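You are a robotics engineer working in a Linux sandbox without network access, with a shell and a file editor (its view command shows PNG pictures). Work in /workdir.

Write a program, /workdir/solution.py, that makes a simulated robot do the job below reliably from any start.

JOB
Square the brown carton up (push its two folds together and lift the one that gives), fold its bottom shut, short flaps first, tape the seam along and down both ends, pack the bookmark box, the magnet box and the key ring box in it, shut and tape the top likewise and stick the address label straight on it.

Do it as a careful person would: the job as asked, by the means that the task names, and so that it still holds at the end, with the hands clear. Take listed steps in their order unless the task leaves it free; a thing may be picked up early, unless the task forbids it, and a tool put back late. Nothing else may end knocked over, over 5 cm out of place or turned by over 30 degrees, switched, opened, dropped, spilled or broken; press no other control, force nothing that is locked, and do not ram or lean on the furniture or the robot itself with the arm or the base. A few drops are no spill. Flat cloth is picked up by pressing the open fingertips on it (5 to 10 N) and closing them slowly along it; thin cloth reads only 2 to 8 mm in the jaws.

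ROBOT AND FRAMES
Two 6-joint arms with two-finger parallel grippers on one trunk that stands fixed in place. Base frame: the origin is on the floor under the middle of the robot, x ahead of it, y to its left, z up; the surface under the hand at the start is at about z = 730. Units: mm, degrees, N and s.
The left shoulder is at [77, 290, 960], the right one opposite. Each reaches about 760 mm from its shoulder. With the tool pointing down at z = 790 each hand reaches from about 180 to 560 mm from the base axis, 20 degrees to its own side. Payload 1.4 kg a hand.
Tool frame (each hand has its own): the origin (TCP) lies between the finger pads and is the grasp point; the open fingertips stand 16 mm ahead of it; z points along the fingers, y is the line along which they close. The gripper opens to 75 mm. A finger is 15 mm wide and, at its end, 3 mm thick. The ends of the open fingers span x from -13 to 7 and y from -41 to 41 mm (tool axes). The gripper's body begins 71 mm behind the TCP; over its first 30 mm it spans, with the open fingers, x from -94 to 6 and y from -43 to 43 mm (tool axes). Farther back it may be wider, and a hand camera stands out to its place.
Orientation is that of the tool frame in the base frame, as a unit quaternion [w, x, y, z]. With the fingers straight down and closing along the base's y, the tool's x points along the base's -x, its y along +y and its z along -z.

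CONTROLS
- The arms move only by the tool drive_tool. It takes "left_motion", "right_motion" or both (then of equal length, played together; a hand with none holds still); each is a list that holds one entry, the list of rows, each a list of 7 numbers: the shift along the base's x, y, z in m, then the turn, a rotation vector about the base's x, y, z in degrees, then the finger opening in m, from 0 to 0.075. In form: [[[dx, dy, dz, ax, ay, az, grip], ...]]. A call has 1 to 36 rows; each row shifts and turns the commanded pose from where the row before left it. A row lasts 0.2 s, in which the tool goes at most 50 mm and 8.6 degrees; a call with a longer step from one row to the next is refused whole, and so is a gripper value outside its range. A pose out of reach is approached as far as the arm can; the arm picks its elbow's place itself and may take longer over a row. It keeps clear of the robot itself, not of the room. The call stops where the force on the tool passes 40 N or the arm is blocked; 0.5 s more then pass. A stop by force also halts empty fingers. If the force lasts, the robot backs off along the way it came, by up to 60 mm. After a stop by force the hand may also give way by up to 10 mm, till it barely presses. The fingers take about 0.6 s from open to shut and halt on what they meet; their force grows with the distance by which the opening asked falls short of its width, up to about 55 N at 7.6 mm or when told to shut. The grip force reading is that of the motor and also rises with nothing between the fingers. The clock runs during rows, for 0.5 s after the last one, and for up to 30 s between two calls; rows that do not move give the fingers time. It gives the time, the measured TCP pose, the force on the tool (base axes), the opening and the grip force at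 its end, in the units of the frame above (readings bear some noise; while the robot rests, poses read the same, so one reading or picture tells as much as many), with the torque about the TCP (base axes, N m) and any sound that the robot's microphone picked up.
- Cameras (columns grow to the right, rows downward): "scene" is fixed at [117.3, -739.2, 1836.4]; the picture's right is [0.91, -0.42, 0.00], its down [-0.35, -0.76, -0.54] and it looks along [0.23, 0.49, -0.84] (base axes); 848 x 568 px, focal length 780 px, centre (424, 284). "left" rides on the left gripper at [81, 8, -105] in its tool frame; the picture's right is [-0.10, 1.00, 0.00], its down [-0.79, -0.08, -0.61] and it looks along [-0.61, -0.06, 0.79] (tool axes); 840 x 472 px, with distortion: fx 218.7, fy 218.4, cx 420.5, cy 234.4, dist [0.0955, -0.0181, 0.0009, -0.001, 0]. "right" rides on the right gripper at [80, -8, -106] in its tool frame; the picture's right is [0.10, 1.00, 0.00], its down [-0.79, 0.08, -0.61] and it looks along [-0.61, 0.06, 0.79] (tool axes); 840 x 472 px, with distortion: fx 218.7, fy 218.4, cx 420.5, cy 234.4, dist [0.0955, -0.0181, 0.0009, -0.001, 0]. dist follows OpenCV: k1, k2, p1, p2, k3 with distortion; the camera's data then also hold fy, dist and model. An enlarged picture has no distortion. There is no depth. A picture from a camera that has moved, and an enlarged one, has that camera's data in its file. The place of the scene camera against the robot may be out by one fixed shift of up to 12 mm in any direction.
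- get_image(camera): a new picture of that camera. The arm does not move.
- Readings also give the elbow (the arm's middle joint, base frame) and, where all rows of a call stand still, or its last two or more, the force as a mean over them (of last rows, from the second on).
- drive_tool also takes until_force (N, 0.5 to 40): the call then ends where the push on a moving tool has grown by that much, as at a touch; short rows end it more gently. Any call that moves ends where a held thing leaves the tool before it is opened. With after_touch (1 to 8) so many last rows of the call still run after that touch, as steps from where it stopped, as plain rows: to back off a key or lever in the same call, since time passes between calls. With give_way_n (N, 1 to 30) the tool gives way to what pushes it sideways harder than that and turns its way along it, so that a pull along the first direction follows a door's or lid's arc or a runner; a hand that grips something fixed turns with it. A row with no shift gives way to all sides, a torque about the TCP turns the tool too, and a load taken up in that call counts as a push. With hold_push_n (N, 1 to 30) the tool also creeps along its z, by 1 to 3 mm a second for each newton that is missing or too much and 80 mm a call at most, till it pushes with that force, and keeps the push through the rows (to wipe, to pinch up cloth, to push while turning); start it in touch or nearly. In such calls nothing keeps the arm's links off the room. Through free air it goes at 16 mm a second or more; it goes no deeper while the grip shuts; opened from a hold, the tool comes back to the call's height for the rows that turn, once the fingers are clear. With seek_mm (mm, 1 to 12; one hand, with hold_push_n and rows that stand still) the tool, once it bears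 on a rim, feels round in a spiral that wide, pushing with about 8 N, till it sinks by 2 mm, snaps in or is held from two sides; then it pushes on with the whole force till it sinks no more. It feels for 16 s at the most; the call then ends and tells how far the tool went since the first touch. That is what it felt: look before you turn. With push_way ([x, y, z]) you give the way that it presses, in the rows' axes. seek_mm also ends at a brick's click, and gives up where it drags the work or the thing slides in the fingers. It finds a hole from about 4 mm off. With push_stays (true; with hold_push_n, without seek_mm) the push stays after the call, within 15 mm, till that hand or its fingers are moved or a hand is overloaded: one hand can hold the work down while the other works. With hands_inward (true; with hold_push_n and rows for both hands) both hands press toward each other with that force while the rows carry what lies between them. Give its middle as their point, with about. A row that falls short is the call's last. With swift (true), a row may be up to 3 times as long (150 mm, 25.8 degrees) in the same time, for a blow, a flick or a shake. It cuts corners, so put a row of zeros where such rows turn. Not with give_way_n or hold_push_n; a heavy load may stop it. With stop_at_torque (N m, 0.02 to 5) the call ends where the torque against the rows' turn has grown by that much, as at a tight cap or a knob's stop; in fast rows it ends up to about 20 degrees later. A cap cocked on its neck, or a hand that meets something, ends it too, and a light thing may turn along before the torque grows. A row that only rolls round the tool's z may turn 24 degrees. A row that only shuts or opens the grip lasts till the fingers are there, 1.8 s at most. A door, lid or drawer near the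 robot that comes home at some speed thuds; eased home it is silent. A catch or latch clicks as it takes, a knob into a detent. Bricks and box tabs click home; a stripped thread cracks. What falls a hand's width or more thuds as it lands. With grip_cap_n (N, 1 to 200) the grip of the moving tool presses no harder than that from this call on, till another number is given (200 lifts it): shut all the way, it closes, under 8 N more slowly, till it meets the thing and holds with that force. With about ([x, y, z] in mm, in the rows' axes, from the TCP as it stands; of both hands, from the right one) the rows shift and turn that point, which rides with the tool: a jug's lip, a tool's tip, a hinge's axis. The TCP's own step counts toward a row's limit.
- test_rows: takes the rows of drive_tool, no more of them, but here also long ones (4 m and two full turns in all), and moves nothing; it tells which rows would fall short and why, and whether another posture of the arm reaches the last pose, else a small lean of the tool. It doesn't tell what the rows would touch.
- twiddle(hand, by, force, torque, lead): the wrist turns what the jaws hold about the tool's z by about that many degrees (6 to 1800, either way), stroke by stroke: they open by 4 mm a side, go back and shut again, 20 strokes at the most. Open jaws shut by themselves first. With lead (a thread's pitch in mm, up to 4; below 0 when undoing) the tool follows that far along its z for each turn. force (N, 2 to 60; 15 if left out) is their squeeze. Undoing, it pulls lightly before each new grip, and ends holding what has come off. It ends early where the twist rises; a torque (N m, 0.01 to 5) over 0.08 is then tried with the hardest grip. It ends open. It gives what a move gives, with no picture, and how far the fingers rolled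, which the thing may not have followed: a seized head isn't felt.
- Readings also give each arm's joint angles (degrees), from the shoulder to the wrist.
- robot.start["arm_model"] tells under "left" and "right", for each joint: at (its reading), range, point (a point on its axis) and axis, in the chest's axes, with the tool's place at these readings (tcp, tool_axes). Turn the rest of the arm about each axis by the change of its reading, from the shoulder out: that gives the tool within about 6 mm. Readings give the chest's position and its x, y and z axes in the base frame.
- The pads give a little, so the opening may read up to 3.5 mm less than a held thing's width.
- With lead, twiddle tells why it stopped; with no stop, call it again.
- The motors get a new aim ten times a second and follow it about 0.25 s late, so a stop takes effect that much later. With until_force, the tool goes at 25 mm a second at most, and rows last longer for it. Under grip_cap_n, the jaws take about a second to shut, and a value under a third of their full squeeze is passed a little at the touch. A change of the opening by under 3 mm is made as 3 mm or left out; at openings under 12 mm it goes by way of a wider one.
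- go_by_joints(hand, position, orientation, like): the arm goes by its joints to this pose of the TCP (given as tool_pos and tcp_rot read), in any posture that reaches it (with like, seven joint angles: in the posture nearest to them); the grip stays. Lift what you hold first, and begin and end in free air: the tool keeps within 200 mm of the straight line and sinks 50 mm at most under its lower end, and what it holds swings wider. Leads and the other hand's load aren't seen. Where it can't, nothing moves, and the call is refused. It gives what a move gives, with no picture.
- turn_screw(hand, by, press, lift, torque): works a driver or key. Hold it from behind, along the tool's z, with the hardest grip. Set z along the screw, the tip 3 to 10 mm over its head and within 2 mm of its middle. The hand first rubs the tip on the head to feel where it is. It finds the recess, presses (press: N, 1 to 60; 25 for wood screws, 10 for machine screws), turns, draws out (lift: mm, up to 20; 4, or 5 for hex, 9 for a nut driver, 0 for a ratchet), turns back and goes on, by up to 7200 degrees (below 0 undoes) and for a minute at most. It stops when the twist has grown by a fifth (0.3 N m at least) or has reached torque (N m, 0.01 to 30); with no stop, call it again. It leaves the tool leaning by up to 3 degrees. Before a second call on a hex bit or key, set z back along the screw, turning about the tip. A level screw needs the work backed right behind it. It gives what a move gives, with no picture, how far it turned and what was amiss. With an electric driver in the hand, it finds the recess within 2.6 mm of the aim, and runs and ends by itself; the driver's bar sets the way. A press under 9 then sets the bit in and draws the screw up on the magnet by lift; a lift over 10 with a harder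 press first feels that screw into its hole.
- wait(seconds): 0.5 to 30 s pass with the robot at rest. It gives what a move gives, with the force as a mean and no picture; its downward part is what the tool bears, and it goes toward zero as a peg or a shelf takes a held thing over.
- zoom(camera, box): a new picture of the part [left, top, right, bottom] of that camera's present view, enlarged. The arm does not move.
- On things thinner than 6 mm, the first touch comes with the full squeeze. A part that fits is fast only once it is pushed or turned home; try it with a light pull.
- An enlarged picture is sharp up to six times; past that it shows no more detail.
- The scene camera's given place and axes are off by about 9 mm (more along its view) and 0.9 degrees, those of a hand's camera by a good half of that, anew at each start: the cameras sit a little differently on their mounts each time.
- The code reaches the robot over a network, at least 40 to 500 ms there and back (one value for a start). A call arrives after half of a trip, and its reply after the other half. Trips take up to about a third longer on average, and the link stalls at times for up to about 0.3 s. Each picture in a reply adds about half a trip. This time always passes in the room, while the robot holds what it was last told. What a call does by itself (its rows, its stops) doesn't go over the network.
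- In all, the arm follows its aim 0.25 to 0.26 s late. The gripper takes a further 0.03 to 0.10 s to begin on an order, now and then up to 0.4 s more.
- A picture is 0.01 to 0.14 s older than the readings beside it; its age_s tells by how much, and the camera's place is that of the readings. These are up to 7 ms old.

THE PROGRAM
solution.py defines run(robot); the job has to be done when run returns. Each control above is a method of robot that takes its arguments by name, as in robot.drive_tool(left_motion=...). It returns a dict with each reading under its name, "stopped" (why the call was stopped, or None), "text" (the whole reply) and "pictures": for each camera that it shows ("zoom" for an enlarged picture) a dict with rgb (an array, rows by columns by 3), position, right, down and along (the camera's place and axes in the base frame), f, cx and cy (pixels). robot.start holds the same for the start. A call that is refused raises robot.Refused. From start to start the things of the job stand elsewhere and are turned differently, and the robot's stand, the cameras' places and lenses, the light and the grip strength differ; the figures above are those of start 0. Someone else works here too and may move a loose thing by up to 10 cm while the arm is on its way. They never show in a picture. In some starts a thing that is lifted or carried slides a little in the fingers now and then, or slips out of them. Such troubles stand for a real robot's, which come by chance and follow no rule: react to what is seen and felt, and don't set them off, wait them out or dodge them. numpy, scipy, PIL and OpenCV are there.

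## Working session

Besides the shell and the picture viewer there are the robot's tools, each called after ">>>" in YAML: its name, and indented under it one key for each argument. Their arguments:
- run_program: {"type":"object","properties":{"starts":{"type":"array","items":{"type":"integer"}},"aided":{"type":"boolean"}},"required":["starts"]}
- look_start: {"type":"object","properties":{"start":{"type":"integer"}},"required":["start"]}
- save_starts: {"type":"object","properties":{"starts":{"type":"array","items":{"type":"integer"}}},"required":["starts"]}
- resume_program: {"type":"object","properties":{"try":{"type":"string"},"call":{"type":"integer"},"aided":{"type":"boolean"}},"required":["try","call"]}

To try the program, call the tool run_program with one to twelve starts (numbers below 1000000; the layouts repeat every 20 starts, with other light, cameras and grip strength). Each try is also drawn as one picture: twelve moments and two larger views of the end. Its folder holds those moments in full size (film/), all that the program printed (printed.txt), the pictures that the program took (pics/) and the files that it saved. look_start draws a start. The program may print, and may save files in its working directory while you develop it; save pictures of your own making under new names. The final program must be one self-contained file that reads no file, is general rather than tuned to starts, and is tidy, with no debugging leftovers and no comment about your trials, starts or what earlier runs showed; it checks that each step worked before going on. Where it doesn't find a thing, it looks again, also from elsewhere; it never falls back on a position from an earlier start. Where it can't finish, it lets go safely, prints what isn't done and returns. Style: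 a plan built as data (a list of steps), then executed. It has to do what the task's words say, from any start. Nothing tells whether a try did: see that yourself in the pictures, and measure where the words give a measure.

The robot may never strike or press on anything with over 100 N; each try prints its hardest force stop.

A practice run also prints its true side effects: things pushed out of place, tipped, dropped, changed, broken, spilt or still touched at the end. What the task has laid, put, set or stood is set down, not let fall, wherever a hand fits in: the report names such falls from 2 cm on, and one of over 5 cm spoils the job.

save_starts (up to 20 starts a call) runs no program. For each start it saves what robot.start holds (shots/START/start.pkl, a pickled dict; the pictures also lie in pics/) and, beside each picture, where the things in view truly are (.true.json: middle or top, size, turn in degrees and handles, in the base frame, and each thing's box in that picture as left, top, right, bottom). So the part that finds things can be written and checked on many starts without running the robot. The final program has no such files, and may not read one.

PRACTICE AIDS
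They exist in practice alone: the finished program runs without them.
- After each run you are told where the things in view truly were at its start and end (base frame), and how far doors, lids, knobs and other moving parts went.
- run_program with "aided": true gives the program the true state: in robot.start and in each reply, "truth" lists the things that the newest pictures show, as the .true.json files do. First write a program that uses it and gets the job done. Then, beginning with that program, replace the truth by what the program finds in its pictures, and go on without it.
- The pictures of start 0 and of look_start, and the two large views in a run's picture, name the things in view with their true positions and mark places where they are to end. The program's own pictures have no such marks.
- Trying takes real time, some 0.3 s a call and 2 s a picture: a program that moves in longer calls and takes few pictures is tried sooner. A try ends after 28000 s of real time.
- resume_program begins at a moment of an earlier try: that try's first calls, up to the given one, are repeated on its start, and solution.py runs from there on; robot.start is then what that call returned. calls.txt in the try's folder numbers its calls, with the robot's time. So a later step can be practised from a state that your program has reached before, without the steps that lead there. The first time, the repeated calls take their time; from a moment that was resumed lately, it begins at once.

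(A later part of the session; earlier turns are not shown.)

```bash
cd /workdir/fin && cat z_plan.py; sed -n 1,287p f_job.py
```

```text
# ---------------------------------------------------------------- the plan

Step = namedtuple("Step", "words action arguments", defaults=((),))
PLAN = [
    Step("find the things", survey),
    Step("set the boxes aside", clear_boxes),
    Step("lay the tape gun ready", ready_gun),
    Step("square the carton up", square_up),
    Step("stand it bottom up", stand_up),
    Step("set it square", set_square),
    Step("fold the bottom's short flaps", fold_shorts),
    Step("fold the bottom's long flaps", fold_longs),
    Step("tape the bottom", tape),
    Step("check the bottom's tape", check_tape),
    Step("set the carton sideways", set_sideways),
    Step("tip it over", tip_over),
    Step("stand it on its bottom", stand_on_bottom),
    *(Step(f"pack the {name}", pack, (name,)) for name in BOXES),
    Step("bring the carton before the robot", bring_before),
    Step("fold the top's short flaps", fold_shorts),
    Step("fold the top's long flaps", fold_longs),
    Step("tape the top", tape),
    Step("check the top's tape", check_tape),
    Step("stick the label on", stick_label),
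    Step("press it down", press_label),
    Step("check the label", check_label),
    Step("put the tape gun back", return_gun),
    Step("take the hands clear", Job.park, HANDS),
]
TRIES = 8


def back_off(job, hand):
    """Lets go of the carton and takes the hand away from it."""
    arm = job.rig[hand]
    here = arm.here().gripping(max(arm.gap(), min(arm.gap() + 25, 75.0) * (arm.read("finger_force") > 4)))
    outs = [here.back(back).moved((ahead, 0, 0)) for back, ahead in ((50, 0), (25, 0), (0, 0), (0, 15))]
    ways = [[here, out, out.up(up)] for out in outs for up in (50, 20, 0)]
    way = best(ways, lambda aims, floor: min(map(arm.freedom, aims[1:])), 0)[0]
    try:
        job.rig.move(*({hand: aim} for aim in way), speed=12, loose=True)
    except Trouble as trouble:
        print(f"Backing off: {trouble}.")


def free_hands(job, keep=()):
    """After a trouble: notes what has slipped out, sets down what has not, and looks for what fell."""
    rig = job.rig
    rig.take_reading(rig.robot.wait(seconds=1))
    for hand, load in list(job.loads.items()):
        if rig[hand].gap() < load.gap - 6:
            below = rig[hand].cargo.carried(rig[hand].here())
            job.leave(hand, load.origin.placed(below.centre, below.yaw))
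            job.lost[load.name] = hand
    for hand in HANDS:
        if hand not in job.loads and not (hand == LEFT and job.holding) and norm(rig[hand].aim.tcp - PARK[hand].tcp) > 20:
            back_off(job, hand)
    for hand in [hand for hand, load in job.loads.items() if load.name not in keep]:
        put_back(job, hand)
    for name, hand in list(job.lost.items()):
        job.find(name, hand, afresh=True)
        del job.lost[name]


def take_stock(job, trouble):
    """After a trouble: frees the hands, looks at the carton anew, and sees to a box or tape gun that has fallen badly."""
    free_hands(job, [LABEL])
    if job.gun_home is not None and not job.holding:
        job.find(CARTON, RIGHT, afresh=True)
    if isinstance(trouble, HemmedIn):
        slide_free(job, trouble.names)
    for name in [name for name in BOXES if name in job.things]:
        if job.things[name].propped(job.things["table"]) and not lies_in(job.carton, job.things[name]):
            lay_flat(job, name)
    if job.gun_home is not None and not job.labelled and not lies_ready(job):
        ready_gun(job)


def attempt(job, step):
    """Tries a step a few times, and tells whether it was done."""
    tries, last_trouble = TRIES, None
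    while tries > 0:
        try:
            if last_trouble:
                take_stock(job, last_trouble)
            last_trouble = None
            step.action(job, *step.arguments)
            return True
        except Moved as news:
            print(f"About to {step.words}: {news}.")
            tries, last_trouble = tries - 0.25, news if any(map(job.busy, HANDS)) else last_trouble
        except (Trouble, job.rig.robot.Refused) as trouble:
            print(f"Trying to {step.words}: {trouble}.")
            tries, last_trouble = tries - 1, trouble
    return False


def give_up(job):
    job.holding, job.lost = False, {}
    try:
        free_hands(job)
        job.park(*HANDS)
    except (Trouble, job.rig.robot.Refused) as trouble:
        print(f"Letting go: {trouble}.")


def run(robot):
    job = Job(robot)
    for number, step in enumerate(PLAN):
        if not attempt(job, step):
            give_up(job)
            print("Not done: " + "; ".join(step.words for step in PLAN[number:]) + ".")
            return
    print("The carton is packed, taped shut and labelled.")


# ---------------------------------------------------------------- the job's state, and looking at it

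CARTON, GUN, FEEDER, LABEL = "carton", "tape gun", "label feeder", "label"
PARK = {hand: Aim(vec(200, 500 * SIDE[hand], 1040), leaning(50 * SIDE[hand], 20), 75.0) for hand in HANDS}
HUES = {GUN: TEAL, **{name: hue for name, (_, hue) in BOXES.items()}}
GOOD_MATCH = 0.62
Load = namedtuple("Load", "name origin gap")
Load.__doc__ = "What a hand carries: its name, how it lay before, and how far it keeps the fingers apart."


def nearest_first(*offsets):
    """All combinations of the offsets, those from the start of each list first."""
    ranks = sorted(itertools.product(*(range(len(values)) for values in offsets)), key=norm)
    return [tuple(values[k] for values, k in zip(offsets, rank)) for rank in ranks]


def both_ways(step, count):
    return [0] + [sign * step * k for k in range(1, count + 1) for sign in (1, -1)]


def displacement(a, b):
    return float(np.linalg.norm(a.outline - replace(a, centre=b.centre, rotation=b.rotation).outline, axis=1).max())


def choose(options, score, what, enough=25, least=2):
    option, margin = best(options, score, enough)
    if margin < least:
        raise Trouble(f"there is no room to {what}")
    return option


class Job:
    """What is known of the room, and the means to look at it."""

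    def __init__(self, robot):
        self.rig = Rig(robot)
        self.things = self.rig.things
        self.things.update(unknown=Unknown(vec(0, 0, 0), np.eye(3)), table=Table(vec(100, 330, TABLE_Z), np.eye(3)))
        self.tints = self.gun_home = self.hold = None
        self.might_be = []  # how else the carton may lie or stand, while it is being turned over
        self.loads = {}  # by hand
        self.lost = {}  # for each thing that a hand has lost or missed, that hand
        self.fold_force = 17  # with which the flat carton's folds are pushed next
        self.crease_rise = -2.0  # by which the fingertip is then aimed above their crease
        self.holding = False  # whether the left hand keeps the long flaps down
        self.sealed = False  # whether one whole strip of tape lies over them
        self.labelled = False

    @property
    def carton(self):
        return self.things[CARTON]

    @carton.setter
    def carton(self, carton):
        self.things[CARTON] = carton

    @contextmanager
    def supposing(self, name, thing):
        """For planning: the room with one thing elsewhere."""
        actual, self.things[name] = self.things[name], thing
        try:
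            yield
        finally:
            self.things[name] = actual

    def space(self, thing, *without, overhang=15):
        """How far a thing would be from all others, and from hanging too far over the table's edge."""
        foot = thing.outline[thing.outline[:, 2] < thing.outline[:, 2].min() + 12]
        return min(gaps(thing.outline, self.rig.solids("table", *without)).min(),
                   overhang + 20 - self.things["table"].overhang(foot))

    def park(self, *hands):
        away = {hand: PARK[hand] for hand in hands if norm(self.rig[hand].aim.tcp - PARK[hand].tcp) > 20}
        self.rig.travel(away)

    def take(self, hand, name, aim, gap):
        """Notes that the hand has shut on a thing, which lies in it as if the hand were at the aim."""
        self.loads[hand] = Load(name, self.things.pop(name), gap)
        self.rig[hand].cargo = self.loads[hand].origin.seen_from(aim)

    def leave(self, hand, place):
        """Notes that the hand's load now lies at that place, if that is of any concern."""
        name, self.rig[hand].cargo = self.loads.pop(hand).name, None
        self.things.update({name: place} if place else {})

    def sight_load(self, hand, cameras, turns=("roll", "pitch", "turn")):
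        """Measures how the load lies in the hand, where it may have swung between the fingers."""
        arm, name = self.rig[hand], self.loads[hand].name
        views, here = [View(self.rig, camera) for camera in cameras], arm.here()
        fits = {swing: refine(arm.cargo.carried(replace(here, rotation=here.rotation @ ry(swing))), views, self.screens(name),
                              ("x", "y", "z", *turns)) for swing in both_ways(3, 4)}
        fit = fits[max(fits, key=lambda swing: fits[swing].match - 0.003 * abs(swing))]
        if fit.match < GOOD_MATCH:
            raise Trouble(f"the {name} can't be made out in the hand")
        arm.cargo = fit.thing.seen_from(here)

    def view_from(self, hand, eye, target):
        """Takes the camera to about the eye, with the target in plain sight."""
        arm, solids, other = self.rig[hand], self.rig.solids(), self.rig[OTHER[hand]].bulk()

        def aims():
            for *shift, roll in nearest_first((0, -50, 50, -100, -160), both_ways(65, 2), (0, -50, 50, 100), both_ways(30, 3)):
                rotation = axes(target - eye - shift, SHOULDER[hand] - eye - 150 * UP) @ rz(roll) @ ry(9)
                yield Aim(eye + shift - rotation @ arm.model.mount_at, rotation, 75.0 if arm.cargo is None else 0.0)

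        def score(aim, floor):
            q, margin = arm.solve(aim)
            return 3 * margin if 3 * margin <= max(floor, 0) else min(3 * margin, self.rig.clearance(hand, q, 75, solids, other))

        self.rig.travel({hand: choose(aims(), score, f"look with the {hand} hand", least=8)})
        return View(self.rig, hand)

    def screens(self, name):
        """What may hide a thing from the cameras."""
        held = [self.rig[hand].cargo.carried(self.rig[hand].here()) for hand, load in self.loads.items() if load.name != name]
        standing = [thing for other, thing in self.things.items() if other not in (name, "unknown", "table")]
        return ROBOT_BODY + [part for thing in standing + held for part in thing.blocks()]

    def locate(self, name, views, spans, free):
        """Looks for a thing close to its last place. Other edges may look like its own, but then the colour is wrong."""
        fit = locate(self.things[name], views, self.screens(name), {**NEARBY, **(spans or {})}, free)
        mistaken = name in HUES and lacks_colour(fit.thing, HUES[name], views, self.tints, self.screens(name))
        return fit._replace(match=0) if mistaken else fit

    def search(self, name, views):
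        """Looks for a thing widely round its last place, or, in many views, everywhere."""
        others, last = self.screens(name), self.things.get(name)
        if name == CARTON:
            if last is None:
                return find_flat_carton(views, others)
            return find_carton([last, *self.might_be], views, others)
        near = None if last is None or len(views) > 4 else last.centre
        if name in BOXES:
            floors = [TABLE_Z] + [TABLE_Z + 30] * int(last is not None and self.things["table"].overhang([last.centre]) > -100)
            fit = max((find_box(name, views, self.tints, others, near, floor) for floor in floors), key=worth)
            doubtful = last is not None and len(views) > 1 and 0 < fit.match < 0.85
            return max(fit, find_fallen_box(fit.thing, views, others), key=worth) if doubtful else fit
        if name == GUN:
            return find_gun(views, self.tints, others)
        return find_feeder(views, self.tints, others, near)

    def accept(self, name, fit, doubt=0.0):
        """Notes a fit if it is good, and tells whether it was."""
        good = fit.match > GOOD_MATCH + doubt and fit.seen > 250
        if good:
            self.things[name] = fit.thing.facing(self.things[name].yaw) if name in BOXES and name in self.things else fit.thing
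        return good

    def busy(self, hand):
        return hand in self.loads or self.rig[hand].cargo is not None or any(self.rig[hand].aim.push)

    def find(self, name, hand, free=(), spans=None, afresh=False):
        """Goes and looks at a thing, or at what is most like it, from more and more places until it is found."""
        if not self.busy(OTHER[hand]):
            self.park(OTHER[hand])
        views, centre = [], self.things[name].centre

        def sights():
            for turn, out, height, short in ((0, 170, 300, 0), (-50, 200, 280, 0), (50, 200, 280, 50), (0, 100, 350, 80)):
                away = unit(at_height(SHOULDER[hand] - centre, 0))
                yield centre + out * rz(turn) @ away + height * UP, centre - short * away
            yield from SURVEYS[0][hand]

        doubts = (1 if name in self.lost else 0.14, 0.08, 0.04)  # one view can't tell how a fallen thing lies
        for (eye, target), doubt in itertools.zip_longest(sights(), doubts, fillvalue=0):
            views.append(self.view_from(hand, vec(*eye), vec(*target)))
            if not afresh and self.accept(name, self.locate(name, views, spans, free), doubt):
                return
            fit = self.search(name, views)
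            if self.accept(name, fit, doubt):
                return
            if fit.seen and (name != CARTON or fit.match > 0.55):
                centre = fit.thing.centre
        raise Trouble(f"the {name} can't be found")

    def glance(self, name, hands, free=(), spans=None):
        """Looks at a thing from where the hands are. Tells whether it was seen near its last place."""
        views = [View(self.rig, hand) for hand in hands]
        fit = self.locate(name, views, spans, free)
        if fit.match < 0.8:
            wider = self.locate(name, views, {**(spans or {}), "x": 28, "y": 28, "yaw": 12}, free)
            fit = wider if wider.match > fit.match + 0.12 else fit
        return self.accept(name, fit, -0.06 if name == CARTON and displacement(self.carton, fit.thing) < 9 else 0.02)

    def approach(self, name, goals, free=(), leeway=18):
        """Brings the hands up to a thing and makes sure that it still lies there."""
        goals = {hand: goals[hand] for hand in HANDS if hand in goals}
        before = self.things[name]
        try:
            self.rig.travel(goals)
        except Blocked:
            self.park(*(hand for hand in HANDS if hand in goals or not self.busy(hand)))
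            self.rig.travel(goals)
        if not self.glance(name, goals, free):
            self.find(name, next(iter(goals)), free)
            if displacement(before, self.things[name]) < leeway:
                self.rig.travel(goals)
        if displacement(before, self.things[name]) >= leeway:
            raise Moved(f"the {name} has moved")


CALIBRATION_JOINTS = {
    LEFT: ((43, 43, 50, 55, 123, 38), (29, 35, 70, 34, 52, -52), (19, 31, 102, -16, 20, -9),
           (50, 19, 155, -75, 110, 84), (39, 35, 62, 70, 82, -76), (-57, 13, 134, 72, 27, 3),
           (20, 39, 60, 75, 67, 58), (94, 1, 152, -72, 158, -85), (15, -73, 146, 35, 65, 62)),
    RIGHT: ((36, 42, 71, 76, 156, 94), (-35, 14, 153, -53, 30, 42), (-21, 35, 83, 66, 47, 43),
            (36, 39, 75, 78, 122, -21), (-18, 7, 115, 14, 38, -100), (32, 4, 155, -73, 121, 33),
            (57, 6, 151, -42, 158, -110), (37, 48, 45, 58, 111, 38), (32, -54, 165, -9, 123, 44))}
# Eyes and targets: a first round over the table, and a second for what that missed.
SURVEYS = ({LEFT: (((290, 230, 1090), (340, 170, 730)), ((420, 120, 1100), (580, 80, 760)), ((300, 60, 1090), (330, -30, 730))),
            RIGHT: (((300, -200, 1100), (360, -170, 730)), ((420, -300, 1100), (560, -250, 740)),
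                    ((380, -500, 1090), (520, -560, 750)), ((260, -480, 1090), (300, -570, 730)))},
           {LEFT: (((260, 60, 1060), (220, 90, 730)), ((400, 280, 1080), (560, 120, 760)), ((380, -20, 1100), (480, -60, 730))),
            RIGHT: (((260, -330, 1080), (260, -280, 730)), ((380, -120, 1100), (500, -40, 730)),
                    ((330, -640, 1060), (440, -620, 750)))})
LEVEL_SPREAD = vec(0.5, 0.5, 6)  # of the frame's roll, pitch and height


def look_round(job, sights, hand):
    views = [job.view_from(hand, vec(*eye), vec(*target)) for eye, target in sights[hand]]
    job.park(hand)
    return views


def reframe(job, views, tilt, shift):
    """Tilts and shifts the frame in which the arms are reckoned. The things stay at their heights."""
    def anew(point):
        return TABLE_Z * UP + tilt @ (point - TABLE_Z * UP) + shift

    for hand, arm in job.rig.arms.items():
        arm.model = replace(arm.model, shift=anew(SHOULDER[hand] + arm.model.shift) - SHOULDER[hand], tilt=tilt @ arm.model.tilt)
        arm.aim = arm.here()
    for name, thing in job.things.items():
        job.things[name] = thing.placed(anew(thing.centre), thing.yaw)
    for view in views:
        view.place(job.rig)


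def level(job, views, names):
    """Levels the frame on the named things, which all stand on the table."""
    rows, rises = [], []
    for name in names:
        thing = job.things[name]
        seen = refine(thing, views, job.screens(name), ("x", "y", "z", "yaw")).thing
        job.things[name] = thing.placed(seen.centre, seen.yaw)
        rows.append(vec(*np.radians([seen.centre[1], -seen.centre[0]]), 1) * LEVEL_SPREAD)
        rises.append(seen.centre[2] - thing.centre[2])
    rows, weights = np.array(rows), np.ones(len(rows))
    for _ in range(10):
        values = np.linalg.solve(rows.T * weights @ rows + np.eye(3), rows.T * weights @ rises)
        weights = 1 / (1 + ((rises - rows @ values) / 2) ** 2)
    roll, pitch, rise = values * LEVEL_SPREAD
    reframe(job, views, spin((-roll, -pitch, 0)), -rise * UP)


def survey(job):
    """Calibrates the arms on the table and the leaflet, and finds all things of the job."""
    rig, views, overview = job.rig, [], []
    job.park(*HANDS)
    for hand in HANDS:
        for joints in CALIBRATION_JOINTS[hand]:
            rig.travel({hand: Aim(*forward(hand, vec(*joints)), 75.0)})
            views.append(View(rig, hand))
        overview += look_round(job, SURVEYS[0], hand)
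    views += overview
    leaflet, match, _ = find_leaflet(views[::2], calibrate(rig, views))
    if match < GOOD_MATCH:
        raise Trouble("the leaflet can't be made out")
    job.things["leaflet"], job.tints = replace(leaflet, centre=at_height(leaflet.centre, TABLE_Z)), table_tints(views)
    level(job, views, ["leaflet"])
    names = missing = [FEEDER, *BOXES, GUN, CARTON]
    for sights in (*SURVEYS[1:], None):
        missing = [name for name in missing if not job.accept(name, job.search(name, overview))]
        if missing and sights is None:
            raise Trouble(f"the {' and the '.join(missing)} can't be found")
        if missing:
            overview += [view for hand in HANDS for view in look_round(job, sights, hand)]
    level(job, views, ["leaflet", *names])
    plate = locate(Plate(vec(0, 0, 0), np.eye(3)), views, [], {"x": 21}, ["z"])
    reframe(job, views, np.eye(3), vec(-plate.thing.centre[0] * (plate.match > GOOD_MATCH), 0, 0))
    table = find_table(views, job.screens("table"))
    if table.match < GOOD_MATCH:
        raise Trouble("the table's edges can't be made out")
    job.things["table"] = table.thing
    del job.things["unknown"]
```

```bash
cd /workdir/dev; cat > q9.py <<'E'
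from dry3 import *
mod._log=open(os.devnull,'w')
job=upgrade(obj('115_start545','state09')); m=job.rig.robot=Mock(job)
for x,y,yaw in ((390,-764,90),(300,-780,120),(450,-740,120),(520,-650,150),(560,-560,150),(600,-450,170)):
    g=job.things[GUN]=resting_gun(vec(x,y,0),yaw)
    print(x,y,yaw)
    for along in (-40,-46,-52,-66):
      r=[]
      for tilt in (-40,-36,-33,-30,-27,-25,-20,-10):
        r.append(round(max(gun_ease(job,g,GunGrasp(along,tilt,roll,lean),-100) for roll in (0,180) for lean in (0,22,-22,68,-68))))
      print(along,r)
E
python3 q9.py; ./S 115 2>&1 | grep -A12 545 | cut -c1-200 | head -30; ls ../runs/115_start545 | head -40
```

```text
390 -764 90
-40 [-19, -11, -11, -9, -6, -4, -12, -5]
-46 [-21, -14, -8, -2, 2, 4, -16, -5]
-52 [-21, -14, -8, -1, 5, 4, -20, -10]
-66 [-23, -14, -8, -1, -29, -27, -23, -21]
300 -780 120
-40 [-17, -8, -2, 5, 11, 9, -200, -214]
-46 [-15, -6, 1, 5, 11, 3, -202, -216]
-52 [-12, -3, 4, 5, 6, -201, -204, -210]
-66 [-12, -8, -2, 5, -200, -202, -209, -214]
450 -740 120
-40 [-19, -14, -11, -18, -15, -14, -207, -213]
-46 [-21, -14, -24, -22, -20, -202, -209, -214]
-52 [-21, -14, -29, -26, -201, -204, -211, -216]
-66 [-23, -36, -34, -202, -206, -208, -215, -213]
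520 -650 150
-40 [-17, -8, -2, -40, -201, -204, -212, -225]
-46 [-17, -8, -2, -35, -203, -206, -214, -227]
-52 [-17, -8, -40, -201, -205, -208, -216, -229]
-66 [-17, -38, -201, -205, -209, -212, -211, -212]
560 -560 150
-40 [-19, -11, -5, -2, -15, -201, -209, -219]
-46 [-21, -11, -4, -2, -201, -203, -211, -221]
-52 [-21, -11, -4, -26, -203, -205, -213, -223]
-66 [-20, -11, -34, -203, -207, -210, -217, -211]
600 -450 170
-40 [-31, -31, -31, -48, -61, -201, -207, -217]
-46 [-31, -31, -48, -47, -200, -202, -209, -219]
-52 [-31, -31, -46, -50, -201, -204, -211, -220]
-66 [-36, -40, -60, -201, -205, -208, -216, -210]
115_start545: last step 19 FAILED cpu 175 rej 32
    Trying to tape the bottom: stopped in row 34 (right hand): the held thing left the tool.
    Trying to pack the key ring box: stopped in row 8 (left hand): the held thing left the tool.
    Trying to tape the top: the tape gun can't be made out in the hand.
    About to tape the top: the tape gun has moved.
    Trying to tape the top: the tape gun can't be made out in the hand.
    Trying to tape the top: stopped in row 14 (right hand): the held thing left the tool.
    Trying to tape the top: the tape gun's handle is not between the fingers.
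    Trying to tape the top: there is no room to move the tape gun.
    Trying to tape the top: there is no room to move the tape gun.
    Trying to tape the top: there is no room to move the tape gun.
    Trying to tape the top: there is no room to move the tape gun.
115_start546: last step 25 done cpu 120 rej 5
calls.txt
film
film.png
fit026.pkl
fit027.pkl
fit028.pkl
fit029.pkl
fit030.pkl
fit031.pkl
fit032.pkl
fit034.pkl
fit036.pkl
fit038.pkl
fit039.pkl
fit040.pkl
fit041.pkl
fit043.pkl
fit045.pkl
fit047.pkl
fit049.pkl
fit051.pkl
fit052.pkl
fit054.pkl
fit055.pkl
fit056.pkl
fit057.pkl
fit059.pkl
fit060.pkl
fit061.pkl
fit062.pkl
fit065.pkl
fit066.pkl
fit067.pkl
fit068.pkl
fit069.pkl
fit071.pkl
fit072.pkl
fit074.pkl
fit076.pkl
fit078.pkl
```

```bash
cd /workdir/dev; python3 - <<'E'
from ed import sub
sub('g','''              for values in nearest_first((-66, -88, -110), (14, 2, 26, -10, 40, -25, -40), (0, 180))]
''','''              for values in nearest_first((-66, -88, -110), (14, 2, 26, -10, 40, -25, -40), (0, 180))]
GUN_GRASPS += [GunGrasp(-49, -27, roll, lean) for lean in (0, 22, -22) for roll in (0, 180)]  # for a handle that points away
''')
sub('k','''        return [{RIGHT: foot_stop(carton, tool), "at": tipped(carton, 20)}, {RIGHT: foot_stop(carton, tool, 40).up(60)},
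                *({RIGHT: foot_stop(carton, tool, 20).back(70).toward(receiver(carton, 44, 40), share)} for share in (0, 0.3, 0.5, 0.7))]
''','''        drawn = foot_stop(carton, tool, 20).back(70)
        return [{RIGHT: foot_stop(carton, tool), "at": tipped(carton, 20)}, {RIGHT: foot_stop(carton, tool, 40).up(60)},
                *({RIGHT: drawn.toward(receiver(carton, 44, 40), share)} for share in (0, 0.3, 0.5, 0.7))]
''')
E
./bld final; timeout 300 python3 q8.py; ./bld from=115_start545:8 stop=10
```

```text
390 -764 90 12 calls 1
390 -700 90 12 calls 1
450 -720 60 12 calls 1
500 -600 0 12 calls 1
350 -780 -90 12 calls 1
300 -800 120 there is no room to move the tape gun
resume 115_start545 280
```

>>> resume_program:
  try: "115_start545"
  call: 280
  aided: true

```text
start 545: the program ran to its end; ended at 804 s after 181 calls; force stops 0; side effects: none; picture: runs/116_start545/film.png
truly, at the start (base frame, mm): brown carton middle [334.0, -268.0, 732.0], turned -97.0 degrees; bookmark box middle [234.0, -16.0, 742.0], turned 101.0 degrees; brown carton inside top [290.0, -263.0, 813.0], turned -97.0 degrees; magnet box middle [324.0, -22.0, 746.0], turned 102.0 degrees; key ring box middle [281.0, 121.0, 744.0], turned 172.0 degrees; address label middle [431.0, 93.0, 805.0], turned -87.0 degrees; label feeder middle [457.0, 95.0, 767.0], turned -87.0 degrees; brown carton left bottom flap middle [251.0, -227.0, 738.0], turned to 0.0 degrees (shut 90.0, open 0.0); brown carton front bottom flap middle [244.0, -256.0, 732.0], turned to 0.0 degrees (shut 90.0, open 0.0); brown carton left wall middle [338.0, -238.0, 738.0], turned to 2.0 degrees (shut 90.0, open 0.0); brown carton back bottom flap middle [223.0, -415.0, 741.0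], turned to 0.0 degrees (shut 90.0, open 0.0); brown carton back wall middle [313.0, -427.0, 741.0], turned to 178.0 degrees (shut 90.0, open 0.0); brown carton left top flap middle [425.0, -250.0, 738.0], turned to 0.0 degrees (shut 90.0, open 0.0); brown carton right bottom flap middle [223.0, -445.0, 735.0], turned to -0.0 degrees (shut 90.0, open 0.0); brown carton front top flap middle [425.0, -280.0, 732.0], turned to 0.0 degrees (shut 90.0, open 0.0); brown carton right wall middle [309.0, -457.0, 735.0], turned to 2.0 degrees (shut 90.0, open 0.0)
truly, at the end (base frame, mm): brown carton middle [381.0, -132.0, 861.0], turned -14.0 degrees; bookmark box middle [272.0, 265.0, 772.0], turned 179.0 degrees; brown carton inside top [401.0, -53.0, 906.0], turned -14.0 degrees; magnet box middle [241.0, 348.0, 776.0], turned 179.0 degrees; key ring box middle [281.0, 121.0, 744.0], turned 172.0 degrees; address label middle [431.0, 93.0, 805.0], turned -87.0 degrees; brown carton back bottom flap middle [415.0, -13.0, 912.0], turned to 90.3 degrees (shut 90.0, open 0.0); brown carton back wall middle [425.0, 26.0, 861.0], turned to 91.2 degrees (shut 90.0, open 0.0); brown carton front bottom flap middle [391.0, -92.0, 912.0], turned to 90.2 degrees (shut 90.0, open 0.0); brown carton left bottom flap middle [334.0, -36.0, 908.0], turned to 90.0 degrees (shut 90.0, open 0.0); brown carton right bottom flap middle [472.0, -70.0, 908.0], turned to 90.0 degrees (shut 90.0, open 0.0); brown carton back top flap middle [425.0, 26.0, 770.0], turned to 0.4 degrees (shut 90.0, open 0.0); label feeder middle [457.0, 95.0, 767.0], turned -87.0 degrees; brown carton front top flap middle [381.0, -132.0, 770.0], turned to -0.1 degrees (shut 90.0, open 0.0); brown carton left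 wall middle [295.0, -25.0, 861.0], turned to 88.8 degrees (shut 90.0, open 0.0); brown carton right wall middle [511.0, -80.0, 861.0], turned to 88.8 degrees (shut 90.0, open 0.0)
truly, parts that move: brown carton left bottom flap turns from 90 (shut) to 0 (open) degrees: 0 at the start, -0.3 to 130.9 on the way, 90 at the end; brown carton front bottom flap turns from 90 (shut) to 0 (open) degrees: 0 at the start, -0.1 to 90.3 on the way, 90.2 at the end; brown carton left wall turns from 90 (shut) to 0 (open) degrees: 2 at the start, 2 to 132.4 on the way, 88.8 at the end; brown carton back bottom flap turns from 90 (shut) to 0 (open) degrees: 0 at the start, -8.5 to 90.3 on the way, 90.3 at the end; brown carton back wall turns from 90 (shut) to 0 (open) degrees: 178 at the start, 47.6 to 178 on the way, 91.2 at the end; brown carton left top flap turns from 90 (shut) to 0 (open) degrees: 0 at the start, -0.6 to 0 on the way, -0.5 at the end; brown carton right bottom flap turns from 90 (shut) to 0 (open) degrees: -0 at the start, -0.6 to 137.8 on the way, 90 at the end; brown carton front top flap turns from 90 (shut) to 0 (open) degrees: 0 at the start, -1.6 to 3.7 on the way, -0.1 at the end
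```

```bash
cd /workdir/dev; ./S 116; W=170 ./T 116_start545 8 | head -90
```

```text
116_start545: last step 10 done cpu 41 rej 3
    Trying to tape the bottom: stopped in row 35 (right hand): the held thing left the tool.
    Trying to tape the bottom: the tape gun's handle is not between the fingers.
== 8 tape the bottom
  see tape p1 m0.76/1170 [366,-650,759] y36 err[-1,1,0] 1.0 
  see tape p2 m0.90/990 [365,-653,759] y35 err[-2,-2,0] 0.3 
#5 pick_gun/m R[351,-684,791] F[0,2,1] g60 
#7 pick_gun/m R[350,-684,746] F[0,1,1] g60 
#9 pick_gun/g R[351,-683,744] F[0,-2,4] g22 c[388,-160,862] w89 b:90,90,90,90 t:0,?,-1,2
#10 tape/m R[351,-685,822] F[0,0,-5] g22 c[388,-160,861] w89 b:90,90,90,90 t:0,?,-1,2
#11 tape/t R[526,-328,1116] F[2,0,-3] g22 
  load tape p4 shift[-2.9, 2.0, 5.5] turn[-0.8, 4.5, -0.9] err[-6, 1, 5] 40.0
#16 lay_tape/m L[347,-97,911] F[-2,1,15] g40 d[-12,28,-22] 
#17 roll/m R[2,-165,-28] F[2,0,-3] g22 
#18 roll/m R[2,-154,-43] F[0,0,-5] g22 
#19 roll/m R[1,-133,-44] F[1,-1,-4] g22 
#20 roll/m R[2,-129,-44] F[2,-1,-3] g22 
#21 roll/m R[1,-114,-45] F[4,-5,-4] g22 d[-15,22,4]  >> heard: rip
#22 roll/m R[1,-114,-26] F[2,-4,-5] g22 d[-15,23,5]  >> heard: rip
#23 roll/m R[0,-114,-9] F[2,-4,-5] g22  >> heard: rip
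#24 climb/m R[3,-116,4] F[2,-2,-3] g22 
#25 climb/m R[5,-112,10] F[1,-1,-1] g22 
#26 climb/m R[5,-109,11] F[2,-1,-1] g22 
#27 roll/m R[-14,-102,12] F[3,-2,0] g22  >> heard: rip
#28 roll/m R[3,-54,15] F[0,0,2] g22  >> heard: rip
#29 roll/m R[2,-24,17] F[0,0,2] g22  >> heard: rip
#30 roll/m R[3,2,17] F[0,0,3] g22 
#31 lay_tape/m L[353,-94,916] F[0,-1,0] g40 c[388,-160,861] w89 b:90,90,90,90 t:0,?,-2,2
#32 lay_tape/m L[462,-66,954] F[-2,2,0] g0 
#33 roll/m R[-2,36,16] F[0,-1,2] g22 c[388,-160,861] w89 b:90,90,90,90 t:0,?,-2,1 >> heard: rip
#34 roll/m R[-3,59,16] F[0,-2,1] g22  >> heard: rip
#35 roll/m R[-1,82,14] F[0,-1,2] g22  >> heard: rip
#36 roll/m R[2,102,13] F[0,-2,1] g22  >> heard: rip
#37 lay_tape/m L[399,-74,921] F[1,0,1] g0 
#38 lay_tape/m L[400,-74,907] F[0,0,19] g0 d[-22,34,-43] 
#39 roll/m R[6,125,10] F[-1,-1,-4] g22  >> heard: rip
#40 roll/m R[5,152,3] F[0,-2,-5] g22 
#41 roll/m R[-2,130,6] F[0,2,-2] g22 
#42 roll/m R[0,133,-10] F[-1,1,-3] g22 
#43 roll/m L[396,-75,906] F[1,0,20] g0 d[-26,40,-46] R[-1,122,-12] F[-5,6,-4] g22 d[5,-28,10] c[392,-165,861] w89 b:90,90,90,90 t:0,?,-2,1 >> heard: rip
#44 roll/m L[395,-75,905] F[0,1,21] g0 d[-26,40,-46] R[-2,121,-25] F[-4,6,-2] g22 d[5,-32,10]  >> heard: rip
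#45 roll/m L[394,-75,905] F[0,-1,21] g0 d[-27,41,-47] R[-4,120,-37] F[-4,6,-2] g22 d[5,-35,13]  >> heard: rip
#46 roll/m L[392,-76,905] F[0,0,21] g0 d[-26,42,-47] R[-9,111,-38] F[-5,6,-4] g22 d[4,-32,14] c[398,-175,861] w89 b:90,90,90,90 t:0,?,-2,0
#47 roll/m L[398,-76,907] F[-1,0,18] g0 d[-20,36,-43] R[-2,135,-43] F[0,-2,-5] g22 c[398,-174,861] w89 b:90,90,90,90 t:0,?,-2,0
#48 lay_tape/m L[402,-76,984] F[-1,0,-1] g0 c[398,-175,861] w89 b:90,90,90,90 t:0,?,-2,0
#51 roll/m R[1,154,-42] F[1,0,-5] g22 
#52 roll/m R[-1,175,-41] F[-1,2,-4] g22 
#53 roll/m R[0,187,-40] F[0,2,-4] g22 
#54 roll/m R[0,198,-42] F[0,1,-4] g22  >> heard: snap
#55 roll/m R[1,211,-40] F[0,1,-5] g22 
#56 roll/m R[0,220,-41] F[1,1,-3] g22 
#57 roll/m R[0,232,-40] F[-1,-2,-6] g22 
#58 roll/m R[2,241,-41] F[0,-2,-5] g22 
#59 roll/m R[2,240,41] F[0,-2,-6] g22 
#60 put_back/t R[420,-723,1053] F[-1,2,-1] g0  >> heard: thud  35: the held thing left the tool
PRINT Trying to tape the bottom:  35: the held thing left the tool.
#61 free_hands:3593 
#62 back_off/m R[399,-697,1139] F[-1,1,-2] g25 
  see tape p5 m0.88/945 [386,-687,759] y56 err[0,1,2] 0.9 REJECTED
  see tape p6 m0.76/1872 [385,-688,759] y56 err[-1,1,2] 0.8 
  see carton p7 m0.84/1264 [397,-174,861] y39 err[-1,1,0]~1 sh89 fl[90,90,90,90] 
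  see tape p8 m0.89/945 [381,-687,759] y55 err[-1,1,2] 0.7 
  see tape p9 m0.78/414 [376,-684,759] y53 err[-1,2,2] -0.2 
#75 pick_gun/m R[302,-697,760] F[0,0,0] g60 
#77 pick_gun/m R[333,-732,763] F[0,1,1] g60 
#80 pick_gun/g R[331,-732,762] F[0,0,1] g0 
#81 pick_gun/g R[331,-731,759] F[0,0,0] g60 
#82 pick_gun/m R[301,-698,829] F[1,-1,-2] g60 
PRINT Trying to tape the bottom: the tape gun's handle is not between the fingers.
#83 free_hands:3593 
#84 back_off/m R[271,-662,896] F[1,0,-1] g60 
  see tape p10 m0.90/945 [382,-688,759] y69 err[-1,3,2] 1.8 REJECTED
  see tape p11 m0.83/1818 [382,-689,759] y69 err[-1,2,2] 1.8 
  see carton p12 m0.83/1280 [398,-174,861] y39 err[-1,1,0]~1 sh89 fl[90,90,90,90] 
  see tape p13 m0.89/927 [383,-689,759] y69 err[0,2,2] 1.9 
  see tape p14 m0.72/405 [382,-690,759] y66 err[-1,1,2] -0.9 
#99 pick_gun/m R[314,-719,759] F[0,2,2] g60 
#101 pick_gun/m R[348,-749,761] F[-1,1,0] g60 
#103 pick_gun/g R[350,-746,758] F[0,0,0] g36 
#104 lift_off/m R[349,-745,814] F[0,0,-5] g34 
#105 shift_gun/t R[362,-763,1428] F[-1,1,-3] g33 
#106 shift_gun/t R[370,-769,1412] F[0,0,-4] g33 
#107 shift_gun/t R[432,-646,845] F[-1,0,-3] g33 
#108 shift_gun/t R[426,-639,836] F[0,0,-3] g33 
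#109 shift_gun/m R[425,-638,796] F[1,1,-3] g33 
#110 set_down/m R[423,-640,777] F[-1,1,-2] g33 
#111 set_down/m R[423,-640,774] F[-1,1,-3] g33 
#112 set_down/m R[423,-641,771] F[0,1,1] g34 
#113 set_down/g R[422,-638,760] F[-1,0,2] g60 
#114 set_down/m R[411,-594,828] F[1,-1,-1] g60 
  see tape p15 m0.72/1116 [354,-640,759] y178 err[6,6,0] 5.4 REJECTED
  see tape p15 m0.88/1116 [354,-643,759] y174 err[6,3,0] 1.1 
  see tape p16 m0.85/720 [357,-643,759] y173 err[9,3,0] 0.4 
```

```bash
cd /workdir/dev; W=170 ./T 116_start545 8 | tail -n +91 | head -70
```

```text
#121 pick_gun/m R[426,-634,789] F[-1,0,1] g60 
#124 pick_gun/m R[424,-634,745] F[0,1,0] g60 
#126 pick_gun/g R[424,-634,742] F[0,1,0] g22 
#127 shift_gun/m R[322,-700,760] F[-1,1,-4] g22 
#128 shift_gun/m R[319,-702,760] F[0,0,-5] g22 
#129 set_down/m R[318,-702,758] F[1,-1,-3] g22 
#130 set_down/m R[318,-701,751] F[0,1,-4] g22 
#131 set_down/m R[320,-701,747] F[-2,0,0] g22 
#132 set_down/g R[315,-700,742] F[0,0,-1] g60 
#133 set_down/m R[313,-700,817] F[1,1,-1] g60 
  see tape p17 m0.80/1170 [367,-647,759] y36 err[-1,1,0] 0.8 
== 8 done call 416 cpu 35
```

View /workdir/runs/116_start545/film.png

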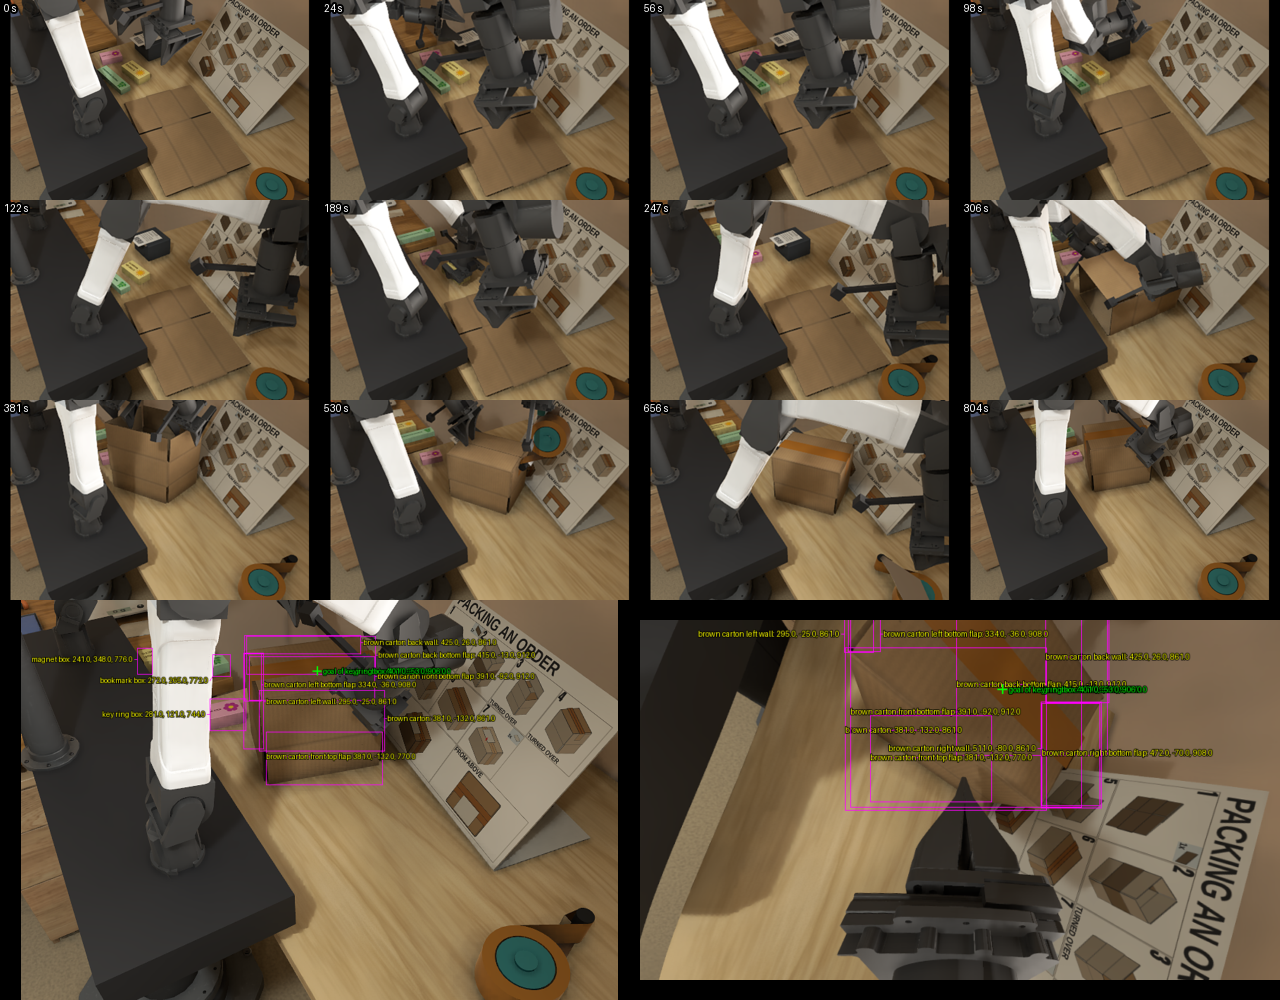

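```bash
cd /workdir/dev && ./bld final && cd .. && awk 'length>130{print FILENAME": "FNR": "length}' solution.py; cp solution.py w/solution_117.py; md5sum solution.py; tail -12 solution.py; df -h /workdir | tail -1
```

```text
a55384a81f324779ef933ae10a6348cf  solution.py
    except (Trouble, job.rig.robot.Refused) as trouble:
        print(f"Letting go: {trouble}.")


def run(robot):
    job = Job(robot)
    for number, step in enumerate(PLAN):
        if not attempt(job, step):
            give_up(job)
            print("Not done: " + "; ".join(step.words for step in PLAN[number:]) + ".")
            return
    print("The carton is packed, taped shut and labelled.")
/dev/vda        252G   12G   70G  15% /
```

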